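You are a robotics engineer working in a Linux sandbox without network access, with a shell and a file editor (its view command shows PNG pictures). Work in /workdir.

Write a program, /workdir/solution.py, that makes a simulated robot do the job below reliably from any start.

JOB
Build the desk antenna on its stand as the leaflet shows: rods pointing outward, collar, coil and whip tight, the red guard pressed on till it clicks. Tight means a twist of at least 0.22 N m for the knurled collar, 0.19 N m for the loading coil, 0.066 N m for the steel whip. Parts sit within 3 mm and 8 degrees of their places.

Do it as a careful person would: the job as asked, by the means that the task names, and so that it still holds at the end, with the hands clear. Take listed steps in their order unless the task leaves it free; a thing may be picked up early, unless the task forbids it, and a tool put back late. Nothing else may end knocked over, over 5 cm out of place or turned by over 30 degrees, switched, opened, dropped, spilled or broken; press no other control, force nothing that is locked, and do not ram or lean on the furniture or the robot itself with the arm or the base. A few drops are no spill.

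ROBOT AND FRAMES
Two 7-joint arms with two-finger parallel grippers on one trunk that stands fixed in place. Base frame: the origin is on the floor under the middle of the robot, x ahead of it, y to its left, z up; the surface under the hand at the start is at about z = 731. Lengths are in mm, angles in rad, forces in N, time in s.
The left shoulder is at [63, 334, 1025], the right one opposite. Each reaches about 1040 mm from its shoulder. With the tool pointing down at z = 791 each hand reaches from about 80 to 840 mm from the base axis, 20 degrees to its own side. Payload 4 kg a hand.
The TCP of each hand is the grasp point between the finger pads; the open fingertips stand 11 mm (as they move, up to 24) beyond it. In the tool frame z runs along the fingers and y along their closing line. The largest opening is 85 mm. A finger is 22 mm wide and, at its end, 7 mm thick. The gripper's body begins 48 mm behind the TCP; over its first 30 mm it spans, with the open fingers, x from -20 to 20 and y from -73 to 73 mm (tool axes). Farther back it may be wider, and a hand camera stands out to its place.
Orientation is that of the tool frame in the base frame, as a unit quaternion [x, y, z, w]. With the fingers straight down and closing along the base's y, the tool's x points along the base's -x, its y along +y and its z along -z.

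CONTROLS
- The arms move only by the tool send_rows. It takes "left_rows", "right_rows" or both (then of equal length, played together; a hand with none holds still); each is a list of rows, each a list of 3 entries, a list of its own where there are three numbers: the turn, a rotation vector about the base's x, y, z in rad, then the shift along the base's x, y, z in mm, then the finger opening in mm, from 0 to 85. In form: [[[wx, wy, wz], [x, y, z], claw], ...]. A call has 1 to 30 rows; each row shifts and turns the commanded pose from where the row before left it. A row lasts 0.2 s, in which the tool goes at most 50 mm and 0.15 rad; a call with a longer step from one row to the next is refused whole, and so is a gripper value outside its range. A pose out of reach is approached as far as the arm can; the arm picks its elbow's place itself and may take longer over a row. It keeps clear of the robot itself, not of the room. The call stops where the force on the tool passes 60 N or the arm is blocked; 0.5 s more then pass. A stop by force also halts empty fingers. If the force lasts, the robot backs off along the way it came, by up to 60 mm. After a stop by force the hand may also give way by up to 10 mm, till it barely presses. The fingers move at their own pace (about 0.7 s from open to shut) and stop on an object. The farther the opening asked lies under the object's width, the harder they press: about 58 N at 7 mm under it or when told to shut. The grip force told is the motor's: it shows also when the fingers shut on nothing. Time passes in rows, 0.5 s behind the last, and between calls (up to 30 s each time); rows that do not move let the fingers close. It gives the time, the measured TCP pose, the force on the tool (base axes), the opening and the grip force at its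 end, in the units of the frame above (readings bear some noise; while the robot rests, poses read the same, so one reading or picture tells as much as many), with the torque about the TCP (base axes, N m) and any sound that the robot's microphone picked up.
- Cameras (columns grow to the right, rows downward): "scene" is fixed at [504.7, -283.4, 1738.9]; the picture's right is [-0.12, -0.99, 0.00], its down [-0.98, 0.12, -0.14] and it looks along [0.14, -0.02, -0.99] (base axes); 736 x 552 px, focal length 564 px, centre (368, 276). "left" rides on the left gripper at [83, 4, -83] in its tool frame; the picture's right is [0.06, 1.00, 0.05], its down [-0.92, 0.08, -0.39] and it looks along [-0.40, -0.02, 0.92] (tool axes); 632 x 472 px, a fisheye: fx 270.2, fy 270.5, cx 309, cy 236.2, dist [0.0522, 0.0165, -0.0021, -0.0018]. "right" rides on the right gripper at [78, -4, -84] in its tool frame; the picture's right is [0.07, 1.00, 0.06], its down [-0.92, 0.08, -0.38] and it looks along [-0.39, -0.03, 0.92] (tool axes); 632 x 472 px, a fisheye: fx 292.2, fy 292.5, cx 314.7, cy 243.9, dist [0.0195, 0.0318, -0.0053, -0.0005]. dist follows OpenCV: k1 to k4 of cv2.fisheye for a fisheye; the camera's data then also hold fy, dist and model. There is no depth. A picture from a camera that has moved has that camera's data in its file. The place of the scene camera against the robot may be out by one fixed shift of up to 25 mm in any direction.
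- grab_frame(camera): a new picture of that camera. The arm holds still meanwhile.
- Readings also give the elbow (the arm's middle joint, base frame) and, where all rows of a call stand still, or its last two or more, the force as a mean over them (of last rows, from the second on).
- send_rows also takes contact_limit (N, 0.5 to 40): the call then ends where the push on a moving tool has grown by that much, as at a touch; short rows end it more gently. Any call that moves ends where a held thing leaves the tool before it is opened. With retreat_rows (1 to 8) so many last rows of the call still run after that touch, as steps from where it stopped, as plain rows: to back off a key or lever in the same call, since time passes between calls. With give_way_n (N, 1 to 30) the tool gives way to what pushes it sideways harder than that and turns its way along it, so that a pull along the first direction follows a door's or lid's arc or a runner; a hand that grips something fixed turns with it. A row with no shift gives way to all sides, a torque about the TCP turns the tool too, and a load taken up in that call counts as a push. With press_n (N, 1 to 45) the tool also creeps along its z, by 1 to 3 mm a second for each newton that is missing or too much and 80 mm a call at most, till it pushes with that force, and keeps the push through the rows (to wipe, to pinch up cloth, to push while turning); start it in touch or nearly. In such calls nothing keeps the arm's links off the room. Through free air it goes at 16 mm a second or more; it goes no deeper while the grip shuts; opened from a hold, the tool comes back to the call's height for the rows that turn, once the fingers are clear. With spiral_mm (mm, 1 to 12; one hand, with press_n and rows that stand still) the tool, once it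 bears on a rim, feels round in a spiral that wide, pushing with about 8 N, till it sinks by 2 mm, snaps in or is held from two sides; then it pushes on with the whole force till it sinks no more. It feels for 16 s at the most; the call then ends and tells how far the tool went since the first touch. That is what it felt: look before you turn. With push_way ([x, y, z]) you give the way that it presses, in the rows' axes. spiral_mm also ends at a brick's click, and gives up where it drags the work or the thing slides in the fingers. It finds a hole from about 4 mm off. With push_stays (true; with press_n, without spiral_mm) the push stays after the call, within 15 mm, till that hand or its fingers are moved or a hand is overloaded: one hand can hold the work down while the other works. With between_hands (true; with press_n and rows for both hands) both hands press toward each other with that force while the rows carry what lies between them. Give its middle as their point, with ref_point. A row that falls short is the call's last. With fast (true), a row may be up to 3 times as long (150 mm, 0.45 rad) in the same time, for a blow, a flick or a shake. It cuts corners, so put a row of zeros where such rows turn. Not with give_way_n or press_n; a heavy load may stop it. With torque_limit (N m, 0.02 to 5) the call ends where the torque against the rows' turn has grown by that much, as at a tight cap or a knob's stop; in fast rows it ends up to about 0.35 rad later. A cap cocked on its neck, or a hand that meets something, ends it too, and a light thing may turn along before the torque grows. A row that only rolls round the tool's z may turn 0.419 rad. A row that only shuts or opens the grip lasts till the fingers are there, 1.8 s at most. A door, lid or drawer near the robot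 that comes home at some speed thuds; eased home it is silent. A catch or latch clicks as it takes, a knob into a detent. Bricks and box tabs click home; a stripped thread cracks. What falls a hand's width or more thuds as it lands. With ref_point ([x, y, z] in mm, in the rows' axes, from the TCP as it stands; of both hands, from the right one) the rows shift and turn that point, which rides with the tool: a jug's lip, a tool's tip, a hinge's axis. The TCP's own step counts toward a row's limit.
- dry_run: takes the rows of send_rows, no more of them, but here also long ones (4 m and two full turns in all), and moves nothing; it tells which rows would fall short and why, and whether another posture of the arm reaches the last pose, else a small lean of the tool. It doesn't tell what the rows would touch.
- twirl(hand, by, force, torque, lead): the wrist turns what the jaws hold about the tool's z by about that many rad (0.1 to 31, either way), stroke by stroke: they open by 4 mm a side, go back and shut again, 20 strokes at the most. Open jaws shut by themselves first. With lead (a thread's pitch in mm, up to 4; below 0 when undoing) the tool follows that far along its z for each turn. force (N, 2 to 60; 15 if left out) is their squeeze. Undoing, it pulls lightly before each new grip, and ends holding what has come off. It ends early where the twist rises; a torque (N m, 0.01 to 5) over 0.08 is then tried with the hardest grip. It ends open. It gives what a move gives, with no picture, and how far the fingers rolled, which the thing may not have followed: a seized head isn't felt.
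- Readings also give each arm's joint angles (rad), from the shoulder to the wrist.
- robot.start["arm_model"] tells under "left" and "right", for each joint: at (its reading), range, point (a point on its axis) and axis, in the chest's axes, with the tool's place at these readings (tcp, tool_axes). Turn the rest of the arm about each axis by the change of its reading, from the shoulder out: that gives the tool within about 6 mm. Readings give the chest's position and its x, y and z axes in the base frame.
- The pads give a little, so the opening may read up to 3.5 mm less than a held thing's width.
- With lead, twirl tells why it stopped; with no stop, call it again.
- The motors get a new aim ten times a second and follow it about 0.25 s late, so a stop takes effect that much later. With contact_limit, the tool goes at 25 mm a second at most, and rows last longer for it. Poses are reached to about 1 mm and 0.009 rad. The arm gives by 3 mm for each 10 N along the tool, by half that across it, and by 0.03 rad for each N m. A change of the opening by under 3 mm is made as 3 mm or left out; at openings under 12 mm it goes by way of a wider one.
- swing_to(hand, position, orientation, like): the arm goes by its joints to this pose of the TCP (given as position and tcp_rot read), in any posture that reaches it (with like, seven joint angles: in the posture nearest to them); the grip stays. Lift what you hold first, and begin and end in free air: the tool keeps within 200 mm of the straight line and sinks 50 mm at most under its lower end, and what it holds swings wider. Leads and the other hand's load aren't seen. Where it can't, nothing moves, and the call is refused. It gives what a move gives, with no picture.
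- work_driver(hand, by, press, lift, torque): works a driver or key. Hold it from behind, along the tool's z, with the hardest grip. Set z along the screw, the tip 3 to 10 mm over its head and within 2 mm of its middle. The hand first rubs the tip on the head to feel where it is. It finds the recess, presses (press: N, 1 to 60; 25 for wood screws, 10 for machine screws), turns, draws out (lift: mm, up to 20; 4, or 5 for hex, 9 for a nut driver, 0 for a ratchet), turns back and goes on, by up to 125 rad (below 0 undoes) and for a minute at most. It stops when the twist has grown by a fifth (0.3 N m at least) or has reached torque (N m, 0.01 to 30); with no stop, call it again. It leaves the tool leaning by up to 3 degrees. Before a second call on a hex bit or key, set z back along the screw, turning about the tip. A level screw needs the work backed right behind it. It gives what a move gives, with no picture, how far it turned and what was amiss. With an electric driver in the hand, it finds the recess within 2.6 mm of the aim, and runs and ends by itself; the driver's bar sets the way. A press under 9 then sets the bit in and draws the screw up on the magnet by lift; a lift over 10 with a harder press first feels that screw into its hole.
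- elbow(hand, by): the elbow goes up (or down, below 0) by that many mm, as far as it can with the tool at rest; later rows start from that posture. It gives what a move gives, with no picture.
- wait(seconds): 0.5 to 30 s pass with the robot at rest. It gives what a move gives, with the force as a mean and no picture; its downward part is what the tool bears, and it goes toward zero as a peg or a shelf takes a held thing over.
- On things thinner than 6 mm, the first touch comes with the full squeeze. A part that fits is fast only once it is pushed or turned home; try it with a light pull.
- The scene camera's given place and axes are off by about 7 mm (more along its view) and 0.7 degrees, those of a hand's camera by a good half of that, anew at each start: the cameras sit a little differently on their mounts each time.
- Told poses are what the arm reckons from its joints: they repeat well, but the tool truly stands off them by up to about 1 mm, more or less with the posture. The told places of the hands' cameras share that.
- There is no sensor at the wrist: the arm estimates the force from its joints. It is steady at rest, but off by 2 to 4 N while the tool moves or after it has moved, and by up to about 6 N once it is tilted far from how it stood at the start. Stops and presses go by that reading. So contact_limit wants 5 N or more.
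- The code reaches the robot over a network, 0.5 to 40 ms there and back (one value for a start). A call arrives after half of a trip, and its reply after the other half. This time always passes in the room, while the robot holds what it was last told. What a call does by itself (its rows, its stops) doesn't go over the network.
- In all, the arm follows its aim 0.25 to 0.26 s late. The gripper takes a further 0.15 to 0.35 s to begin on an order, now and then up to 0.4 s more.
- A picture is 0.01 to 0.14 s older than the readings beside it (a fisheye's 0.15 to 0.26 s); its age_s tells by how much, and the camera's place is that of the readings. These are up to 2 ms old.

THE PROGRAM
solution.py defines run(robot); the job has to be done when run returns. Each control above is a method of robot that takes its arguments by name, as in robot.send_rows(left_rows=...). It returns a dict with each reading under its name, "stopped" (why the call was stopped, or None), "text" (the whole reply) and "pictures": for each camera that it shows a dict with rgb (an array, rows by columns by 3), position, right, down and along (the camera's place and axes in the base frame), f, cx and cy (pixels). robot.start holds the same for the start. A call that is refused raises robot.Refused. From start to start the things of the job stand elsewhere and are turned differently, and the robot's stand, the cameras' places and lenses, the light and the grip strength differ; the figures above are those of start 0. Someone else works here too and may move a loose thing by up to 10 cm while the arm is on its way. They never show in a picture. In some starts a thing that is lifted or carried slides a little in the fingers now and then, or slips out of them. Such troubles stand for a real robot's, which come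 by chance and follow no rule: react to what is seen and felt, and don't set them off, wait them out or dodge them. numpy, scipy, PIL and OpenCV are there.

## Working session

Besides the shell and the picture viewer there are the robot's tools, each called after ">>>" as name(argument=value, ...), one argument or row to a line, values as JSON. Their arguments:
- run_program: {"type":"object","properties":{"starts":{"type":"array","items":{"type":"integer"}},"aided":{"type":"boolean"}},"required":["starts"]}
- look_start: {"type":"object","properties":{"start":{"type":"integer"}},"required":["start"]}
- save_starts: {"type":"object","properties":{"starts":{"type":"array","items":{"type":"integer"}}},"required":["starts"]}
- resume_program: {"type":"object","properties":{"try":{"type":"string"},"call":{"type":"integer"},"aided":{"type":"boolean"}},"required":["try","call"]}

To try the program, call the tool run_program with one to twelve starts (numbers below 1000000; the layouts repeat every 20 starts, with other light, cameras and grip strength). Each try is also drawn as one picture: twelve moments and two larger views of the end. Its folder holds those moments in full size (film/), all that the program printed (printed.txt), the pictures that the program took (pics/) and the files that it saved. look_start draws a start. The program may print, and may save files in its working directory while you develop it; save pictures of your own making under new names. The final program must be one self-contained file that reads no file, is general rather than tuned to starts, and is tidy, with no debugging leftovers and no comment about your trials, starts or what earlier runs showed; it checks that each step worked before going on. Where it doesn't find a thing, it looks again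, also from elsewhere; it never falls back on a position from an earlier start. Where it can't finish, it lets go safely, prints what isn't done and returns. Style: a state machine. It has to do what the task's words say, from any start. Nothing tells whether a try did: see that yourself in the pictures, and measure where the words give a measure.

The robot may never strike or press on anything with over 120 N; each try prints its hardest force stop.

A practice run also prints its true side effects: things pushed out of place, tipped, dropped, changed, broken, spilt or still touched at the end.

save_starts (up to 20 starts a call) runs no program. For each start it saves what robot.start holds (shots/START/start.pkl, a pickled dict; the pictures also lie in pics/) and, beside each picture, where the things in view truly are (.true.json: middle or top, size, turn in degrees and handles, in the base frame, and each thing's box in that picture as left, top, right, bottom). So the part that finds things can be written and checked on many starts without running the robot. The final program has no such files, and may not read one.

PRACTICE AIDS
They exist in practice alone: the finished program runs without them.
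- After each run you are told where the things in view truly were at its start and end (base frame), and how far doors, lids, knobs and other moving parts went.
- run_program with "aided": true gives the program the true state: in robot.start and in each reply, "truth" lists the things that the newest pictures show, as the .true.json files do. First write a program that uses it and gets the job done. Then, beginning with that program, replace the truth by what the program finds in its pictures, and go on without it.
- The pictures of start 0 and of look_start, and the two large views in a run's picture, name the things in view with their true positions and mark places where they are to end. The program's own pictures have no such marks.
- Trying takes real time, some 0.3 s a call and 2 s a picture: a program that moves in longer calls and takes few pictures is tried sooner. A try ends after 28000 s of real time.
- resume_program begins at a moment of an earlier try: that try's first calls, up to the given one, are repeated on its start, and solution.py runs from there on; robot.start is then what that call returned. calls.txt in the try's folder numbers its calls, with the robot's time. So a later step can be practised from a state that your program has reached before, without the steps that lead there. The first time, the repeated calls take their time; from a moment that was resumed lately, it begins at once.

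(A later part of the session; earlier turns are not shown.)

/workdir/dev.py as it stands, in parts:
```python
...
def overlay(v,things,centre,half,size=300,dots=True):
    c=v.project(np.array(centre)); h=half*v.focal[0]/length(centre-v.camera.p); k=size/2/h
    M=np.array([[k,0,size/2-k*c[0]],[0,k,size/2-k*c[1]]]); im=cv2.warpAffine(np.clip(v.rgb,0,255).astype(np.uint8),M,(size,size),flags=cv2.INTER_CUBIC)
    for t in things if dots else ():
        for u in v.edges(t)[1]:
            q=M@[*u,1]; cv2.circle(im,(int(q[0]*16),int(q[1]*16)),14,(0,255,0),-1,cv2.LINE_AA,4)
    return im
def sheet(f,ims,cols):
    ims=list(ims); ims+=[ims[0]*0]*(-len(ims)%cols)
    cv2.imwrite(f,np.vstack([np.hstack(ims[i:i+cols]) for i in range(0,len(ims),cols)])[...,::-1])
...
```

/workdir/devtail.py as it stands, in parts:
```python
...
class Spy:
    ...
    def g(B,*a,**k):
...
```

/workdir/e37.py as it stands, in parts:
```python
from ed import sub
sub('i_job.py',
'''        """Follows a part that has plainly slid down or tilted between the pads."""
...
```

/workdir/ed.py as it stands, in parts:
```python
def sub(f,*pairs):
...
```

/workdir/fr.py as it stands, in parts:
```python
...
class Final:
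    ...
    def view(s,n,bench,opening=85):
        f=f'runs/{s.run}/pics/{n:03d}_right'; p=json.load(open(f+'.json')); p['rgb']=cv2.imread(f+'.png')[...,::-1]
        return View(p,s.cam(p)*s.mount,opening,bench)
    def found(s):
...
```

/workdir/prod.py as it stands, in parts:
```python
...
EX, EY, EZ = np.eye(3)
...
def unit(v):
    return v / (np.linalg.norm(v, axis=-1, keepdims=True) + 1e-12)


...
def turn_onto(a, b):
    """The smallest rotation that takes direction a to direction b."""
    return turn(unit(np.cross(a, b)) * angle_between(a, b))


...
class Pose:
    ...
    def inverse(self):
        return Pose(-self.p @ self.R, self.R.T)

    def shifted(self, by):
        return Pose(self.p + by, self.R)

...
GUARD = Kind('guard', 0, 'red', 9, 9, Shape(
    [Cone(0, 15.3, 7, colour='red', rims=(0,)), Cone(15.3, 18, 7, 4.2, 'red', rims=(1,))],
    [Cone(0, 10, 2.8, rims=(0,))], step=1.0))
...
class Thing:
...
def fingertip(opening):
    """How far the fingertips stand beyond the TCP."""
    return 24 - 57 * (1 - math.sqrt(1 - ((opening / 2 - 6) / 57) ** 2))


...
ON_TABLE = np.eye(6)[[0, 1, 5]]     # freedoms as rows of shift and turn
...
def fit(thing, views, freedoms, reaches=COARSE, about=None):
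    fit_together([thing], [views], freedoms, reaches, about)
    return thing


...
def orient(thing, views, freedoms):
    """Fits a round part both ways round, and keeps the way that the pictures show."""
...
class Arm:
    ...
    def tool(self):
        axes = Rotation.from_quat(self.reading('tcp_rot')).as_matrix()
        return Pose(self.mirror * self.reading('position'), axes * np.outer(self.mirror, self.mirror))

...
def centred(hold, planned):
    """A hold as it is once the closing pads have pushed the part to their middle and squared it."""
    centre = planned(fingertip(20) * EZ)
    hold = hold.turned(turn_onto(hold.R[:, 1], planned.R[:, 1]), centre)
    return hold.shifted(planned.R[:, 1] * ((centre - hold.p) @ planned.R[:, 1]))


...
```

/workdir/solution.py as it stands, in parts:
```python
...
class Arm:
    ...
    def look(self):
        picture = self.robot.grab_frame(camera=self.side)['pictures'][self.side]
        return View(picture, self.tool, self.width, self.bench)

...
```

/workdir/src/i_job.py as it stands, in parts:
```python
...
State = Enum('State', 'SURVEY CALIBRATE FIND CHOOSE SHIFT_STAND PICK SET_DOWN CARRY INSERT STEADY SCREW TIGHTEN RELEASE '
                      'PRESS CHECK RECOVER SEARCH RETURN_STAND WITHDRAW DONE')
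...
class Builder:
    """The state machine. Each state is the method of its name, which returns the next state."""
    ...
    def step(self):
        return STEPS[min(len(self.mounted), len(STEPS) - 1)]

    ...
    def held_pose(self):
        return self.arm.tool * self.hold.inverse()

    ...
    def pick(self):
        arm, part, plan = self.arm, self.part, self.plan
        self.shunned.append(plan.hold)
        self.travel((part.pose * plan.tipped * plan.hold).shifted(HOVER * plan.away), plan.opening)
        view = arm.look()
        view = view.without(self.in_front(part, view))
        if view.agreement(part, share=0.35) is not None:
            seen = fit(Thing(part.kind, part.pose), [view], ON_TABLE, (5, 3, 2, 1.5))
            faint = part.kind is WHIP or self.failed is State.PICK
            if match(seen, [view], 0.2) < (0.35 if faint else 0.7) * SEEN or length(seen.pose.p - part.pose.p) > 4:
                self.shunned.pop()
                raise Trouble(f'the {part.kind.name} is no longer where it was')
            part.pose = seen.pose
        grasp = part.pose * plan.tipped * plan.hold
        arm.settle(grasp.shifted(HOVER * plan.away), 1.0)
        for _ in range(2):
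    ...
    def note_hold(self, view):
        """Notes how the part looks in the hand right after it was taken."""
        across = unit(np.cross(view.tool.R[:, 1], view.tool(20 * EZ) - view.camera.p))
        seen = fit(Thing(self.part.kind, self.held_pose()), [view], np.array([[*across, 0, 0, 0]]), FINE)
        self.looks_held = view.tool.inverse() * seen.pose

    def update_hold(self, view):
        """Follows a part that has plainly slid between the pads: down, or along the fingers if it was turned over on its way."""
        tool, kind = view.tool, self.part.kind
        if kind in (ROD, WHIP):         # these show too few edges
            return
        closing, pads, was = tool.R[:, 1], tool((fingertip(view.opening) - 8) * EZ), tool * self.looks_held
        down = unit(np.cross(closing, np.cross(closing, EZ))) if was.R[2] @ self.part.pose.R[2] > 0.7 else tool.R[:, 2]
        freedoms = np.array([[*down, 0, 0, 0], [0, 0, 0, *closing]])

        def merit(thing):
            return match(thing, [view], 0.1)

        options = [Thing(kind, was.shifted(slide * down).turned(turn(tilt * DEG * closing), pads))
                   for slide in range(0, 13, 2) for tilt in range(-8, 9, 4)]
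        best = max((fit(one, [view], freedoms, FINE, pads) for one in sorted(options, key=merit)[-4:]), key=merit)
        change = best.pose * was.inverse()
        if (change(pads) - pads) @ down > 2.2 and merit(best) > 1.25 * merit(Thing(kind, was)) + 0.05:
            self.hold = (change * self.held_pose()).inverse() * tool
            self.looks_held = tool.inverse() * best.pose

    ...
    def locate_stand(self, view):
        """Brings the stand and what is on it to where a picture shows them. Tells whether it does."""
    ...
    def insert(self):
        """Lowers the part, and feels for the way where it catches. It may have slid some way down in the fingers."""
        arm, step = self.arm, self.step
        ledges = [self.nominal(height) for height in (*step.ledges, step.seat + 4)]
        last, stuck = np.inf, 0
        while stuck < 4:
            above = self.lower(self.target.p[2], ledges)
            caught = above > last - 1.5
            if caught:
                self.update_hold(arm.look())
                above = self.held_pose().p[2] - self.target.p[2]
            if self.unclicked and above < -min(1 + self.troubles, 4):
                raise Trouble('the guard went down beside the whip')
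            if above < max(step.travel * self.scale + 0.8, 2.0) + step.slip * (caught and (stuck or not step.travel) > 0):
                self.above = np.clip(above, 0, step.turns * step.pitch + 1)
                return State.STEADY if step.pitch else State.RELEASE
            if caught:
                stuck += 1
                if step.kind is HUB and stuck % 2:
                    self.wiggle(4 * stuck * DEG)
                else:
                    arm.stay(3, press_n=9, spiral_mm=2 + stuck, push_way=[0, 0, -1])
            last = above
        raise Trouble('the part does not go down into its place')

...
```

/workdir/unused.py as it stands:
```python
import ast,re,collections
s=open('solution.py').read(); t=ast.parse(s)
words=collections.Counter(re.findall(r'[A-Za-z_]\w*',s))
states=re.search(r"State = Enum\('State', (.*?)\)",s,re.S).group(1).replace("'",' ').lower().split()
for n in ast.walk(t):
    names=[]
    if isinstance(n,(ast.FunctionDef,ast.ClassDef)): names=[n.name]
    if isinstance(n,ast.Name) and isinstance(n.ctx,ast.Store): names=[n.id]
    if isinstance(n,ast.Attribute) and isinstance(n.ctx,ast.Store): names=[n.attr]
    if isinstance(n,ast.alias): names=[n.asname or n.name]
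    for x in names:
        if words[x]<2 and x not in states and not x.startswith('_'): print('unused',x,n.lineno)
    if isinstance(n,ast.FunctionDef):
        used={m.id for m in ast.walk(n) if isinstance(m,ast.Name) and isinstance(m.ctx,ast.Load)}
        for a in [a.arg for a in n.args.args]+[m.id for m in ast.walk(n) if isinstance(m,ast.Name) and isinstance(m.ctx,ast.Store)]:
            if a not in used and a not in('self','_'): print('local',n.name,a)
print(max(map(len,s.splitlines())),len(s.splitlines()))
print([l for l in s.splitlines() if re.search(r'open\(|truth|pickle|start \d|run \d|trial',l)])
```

```bash
cd /workdir && cat > e38.py <<'E'
from ed import sub
sub('i_job.py',
'''        down = unit(np.cross(closing, np.cross(closing, EZ))) if was.R[2] @ self.part.pose.R[2] > 0.7 else tool.R[:, 2]
        freedoms = np.array([[*down, 0, 0, 0], [0, 0, 0, *closing]])
''','''        turned_over = bool(was.R[2] @ self.part.pose.R[2] < 0.7)
        down = tool.R[:, 2] if turned_over else unit(np.cross(closing, np.cross(closing, EZ)))
        freedoms = np.array([[*down, 0, 0, 0], [0, 0, 0, *closing]])[:2 - turned_over]
''',
'''for slide in range(0, 13, 2) for tilt in range(-8, 9, 4)]''','''for slide in range(0, 13, 2) for tilt in ([0] if turned_over else range(-8, 9, 4))]''')
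E
python3 e38.py && ./build.sh final && (python3 t102.py runs/030* runs/043* > o1.txt 2>&1 & python3 t102.py runs/031* runs/035* > o2.txt 2>&1; wait); cat o1.txt o2.txt | wc -l; cat o1.txt o2.txt | awk '$6>0||$8>0||($5!="None"&&$5>3.5)'
cat > t104.py <<'E'
from fr import *
F=Final('042_start182'); bench,things=F.found(); g=[t for t in things if t.kind is GUARD][0]
class R: start=F.start
B=Builder(R()); vars(B.bench).update(vars(bench))
v=F.view(920,B.bench,29); orient(g,[v],ON_TABLE); g=fit(g,[v],ON_TABLE,(5,3,2,1.5)); B.part=g
class A: pass
B.arm=A(); v1=F.view(931,B.bench,13); B.arm.tool=v1.tool; h=g.pose.inverse()*v1.tool
cl=unit(h.R[:,1]*[1,1,0]); pl=Pose(h.p-cl*(h(fingertip(20)*EZ)@cl),turn_onto(h.R[:,1],cl)@h.R); pl=pl.shifted(-cl*(pl.p@cl)); B.hold=centred(h,pl); B.note_hold(v1)
ims=[overlay(v1,[Thing(GUARD,B.held_pose())],B.held_pose()(9*EZ),25,400)]
v2=F.view(936,B.bench,13); B.arm.tool=v2.tool; a=B.held_pose(); B.update_hold(v2); b=B.held_pose(); print(a.p,b.p,v2.tool.R.T@(b.p-a.p))
ims+=[overlay(v2,[Thing(GUARD,p)],a(9*EZ),25,400) for p in(a,b)]; sheet('v/o.png',ims,3)
E
python3 t104.py
```

```text
82
030_start115 99 set_down coil 0.6 2.3 2.3 0.0 0.6
030_start119 720 set_down coil 35.5 0.0 35.5 0.0 35.5
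030_start120 1029 carry guard 1.5 6.5 8.0 0.0 1.5
043_start208 908 carry guard 0.7 1.4 0.9 0.0 0.7
031_start119 1277 carry guard 4.1 0.0 4.1 0.0 4.1
031_start132 748 carry guard 0.9 1.7 2.0 0.0 0.9Traceback (most recent call last):
  File "/workdir/t104.py", line 2, in <module>
    F=Final('042_start182'); bench,things=F.found(); g=[t for t in things if t.kind is GUARD][0]
                                          ~~~~~~~^^
  File "/workdir/fr.py", line 19, in found
    B.views+=[s.view(n,B.bench,0) for n in s.nums[7:14]]; calibrate(B.bench,[B.stand],B.views,(12,9,6,4,3)); square_up(B.stand,B.views); B.find(); b=B.bench
                                                                                                                                         ~~~~~~^^
  File "/workdir/prod.py", line 1732, in find
    views = list(self.sweep(np.array([550, -400, self.bench.table]), 650))
  File "/workdir/prod.py", line 1762, in sweep
    yield self.look_at(around, 260)
          ~~~~~~~~~~~~^^^^^^^^^^^^^
  File "/workdir/prod.py", line 1675, in look_at
    self.travel(tools[order[i]], SHUT if self.hold else OPEN)
    ~~~~~~~~~~~^^^^^^^^^^^^^^^^^^^^^^^^^^^^^^^^^^^^^^^^^^^^^^
  File "/workdir/prod.py", line 1658, in travel
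    move(self.arm, goal, opening, self.obstacles(self.hold and self.part), load)
    ~~~~^^^^^^^^^^^^^^^^^^^^^^^^^^^^^^^^^^^^^^^^^^^^^^^^^^^^^^^^^^^^^^^^^^^^^^^^
  File "/workdir/prod.py", line 1306, in move
    go(goal)
    ~~^^^^^^
  File "/workdir/prod.py", line 1299, in go
    path = free_way(arm, pose, opening, obstacles, load)
  File "/workdir/prod.py", line 1291, in free_way
    if left >= 0 and spare(narrows, margin)[1] >= 0 and arm.can_follow(path):
                                                        ~~~~~~~~~~~~~~^^^^^^
  File "/workdir/prod.py", line 1014, in can_follow
    answer = self.robot.dry_run(**{self.side + '_rows': self.rows(path[::-(len(path) // 30 + 1)][::-1])})
             ^^^^^^^^^^^^^^^^^^
AttributeError: 'R' object has no attribute 'dry_run'
```

View /workdir/v/o.png

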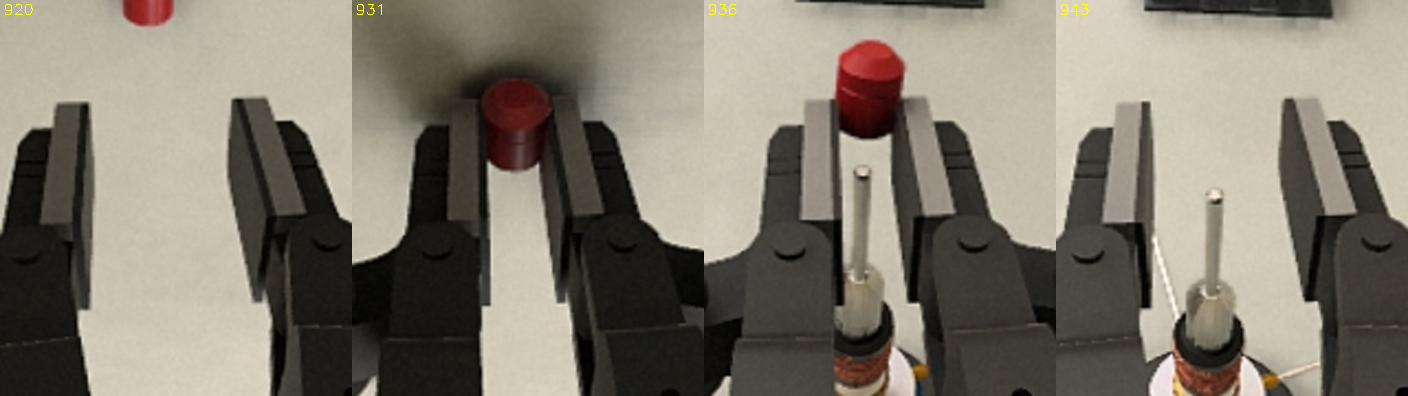

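```bash
cd /workdir && sed -i 's/square_up(B.stand,B.views); B.find()/square_up(B.stand,B.views); B.sweep=lambda *a:B.views[:7]; B.find()/' fr.py && python3 t104.py
```

```text
[ 494.76 -315.16 1009.5 ] [ 497.8  -304.49 1006.51] [-0.03 -0.01 11.49]
```

View /workdir/v/o.png

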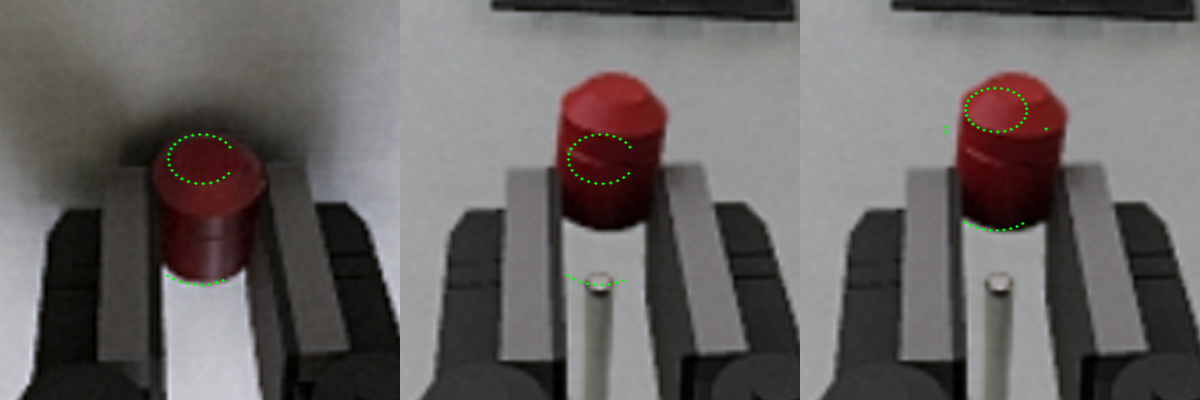

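```bash
cd /workdir && cat > e39.py <<'E'
from ed import sub
sub('i_job.py',
'''            view = arm.look()
            self.update_hold(view)
            if self.locate_stand(view) or again:
''','''            view, hold = arm.look(), self.hold
            self.update_hold(view)
            if step.kind is GUARD and self.hold is not hold:        # its narrow bore needs a fresh, exact hold
                self.plan = replace(self.plan, targets=[self.part.pose])
                return State.SET_DOWN
            if self.locate_stand(view) or again:
''',
'''above < -min(1 + self.troubles, 4):''','''above < -1 - 0.4 * self.troubles:''')
E
python3 e39.py && ./build.sh final && python3 unused.py; diff final_037.py solution.py; awk 'length>140' solution.py | wc -l
```

```text
local outlines eye
local outlines step
136 2479
[]
1563c1563
<                       'PRESS CHECK RECOVER SEARCH WITHDRAW DONE')
---
>                       'PRESS CHECK RECOVER SEARCH RETURN_STAND WITHDRAW DONE')
1596c1596,1597
<         self.slide = np.zeros(3)    # how the stand has yet to be slid
---
>         self.home = None            # where the stand stood at the beginning
>         self.slide = np.zeros(3)    # how it has yet to be slid
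1748c1749
<         self.at_first = [copy.copy(thing) for thing in self.loose]
---
>         self.home, self.at_first = self.stand.pose.p, [copy.copy(thing) for thing in self.loose]
1864c1865
<             return State.WITHDRAW
---
>             return State.RETURN_STAND if self.astray else State.WITHDRAW
1936a1938,1950
>     @property
>     def astray(self):
>         return length(self.home - self.stand.pose.p) > 42
> 
>     def return_stand(self):
>         """Slides the finished antenna back, to just short of where its stand stood."""
>         way = self.home - self.stand.pose.p
>         self.slide = way - 20 * unit(way)
>         self.shift_stand()
>         if self.astray:
>             raise Trouble('the stand is not back in its place')
>         return State.WITHDRAW
> 
2006c2020
<         """Follows a part that has plainly slid down or tilted between the pads."""
---
>         """Follows a part that has plainly slid between the pads: down, or along the fingers if it was turned over on its way."""
2011,2012c2025,2027
<         down = unit(np.cross(closing, np.cross(closing, EZ)))
<         freedoms = np.array([[*down, 0, 0, 0], [0, 0, 0, *closing]])
---
>         turned_over = bool(was.R[2] @ self.part.pose.R[2] < 0.7)
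>         down = tool.R[:, 2] if turned_over else unit(np.cross(closing, np.cross(closing, EZ)))
>         freedoms = np.array([[*down, 0, 0, 0], [0, 0, 0, *closing]])[:2 - turned_over]
2018c2033
<                    for slide in range(0, 13, 2) for tilt in range(-8, 9, 4)]
---
>                    for slide in range(0, 13, 2) for tilt in ([0] if turned_over else range(-8, 9, 4))]
2121c2136
<             view = arm.look()
---
>             view, hold = arm.look(), self.hold
2122a2138,2140
>             if step.kind is GUARD and self.hold is not hold:        # its narrow bore needs a fresh, exact hold
>                 self.plan = replace(self.plan, targets=[self.part.pose])
>                 return State.SET_DOWN
2142c2160
<             if above < -4 and step.kind is GUARD:
---
>             if self.unclicked and above < -1 - 0.4 * self.troubles:
2230c2248,2249
<         or where the pads have slipped for long at a high enough mean reading.
---
>         or where the pads have slipped for long at a high enough mean reading. The hardest of very many strokes
>         lies well over their mean.
2247,2248c2266,2268
<             twist, error = gauge.twist(len(gauge.loaded))
<             if done or len(gauge.loaded) > 20 and error < 0.3 * tight < twist - 0.5 * tight:
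---
>             count = len(gauge.loaded)
>             twist, error = gauge.twist(count)
>             if done or count > 20 and error < 0.3 * tight and twist > tight * (1 if count < 80 else 0.75):
2458c2478,2479
<         print(f'Stopped: {reason}. Not done:', ', '.join(step.kind.name for step in STEPS[len(builder.mounted):]))
---
>         undone = ', '.join(step.kind.name for step in STEPS[len(builder.mounted):])
>         print(f'Stopped: {reason}. Not done:', undone or 'tidying up')
0
```

```bash
cd /workdir && cp solution.py final_044.py && rm -rf src_044 && cp -r src src_044 && python3 -c "import solution"
```

```text
(no output)
```

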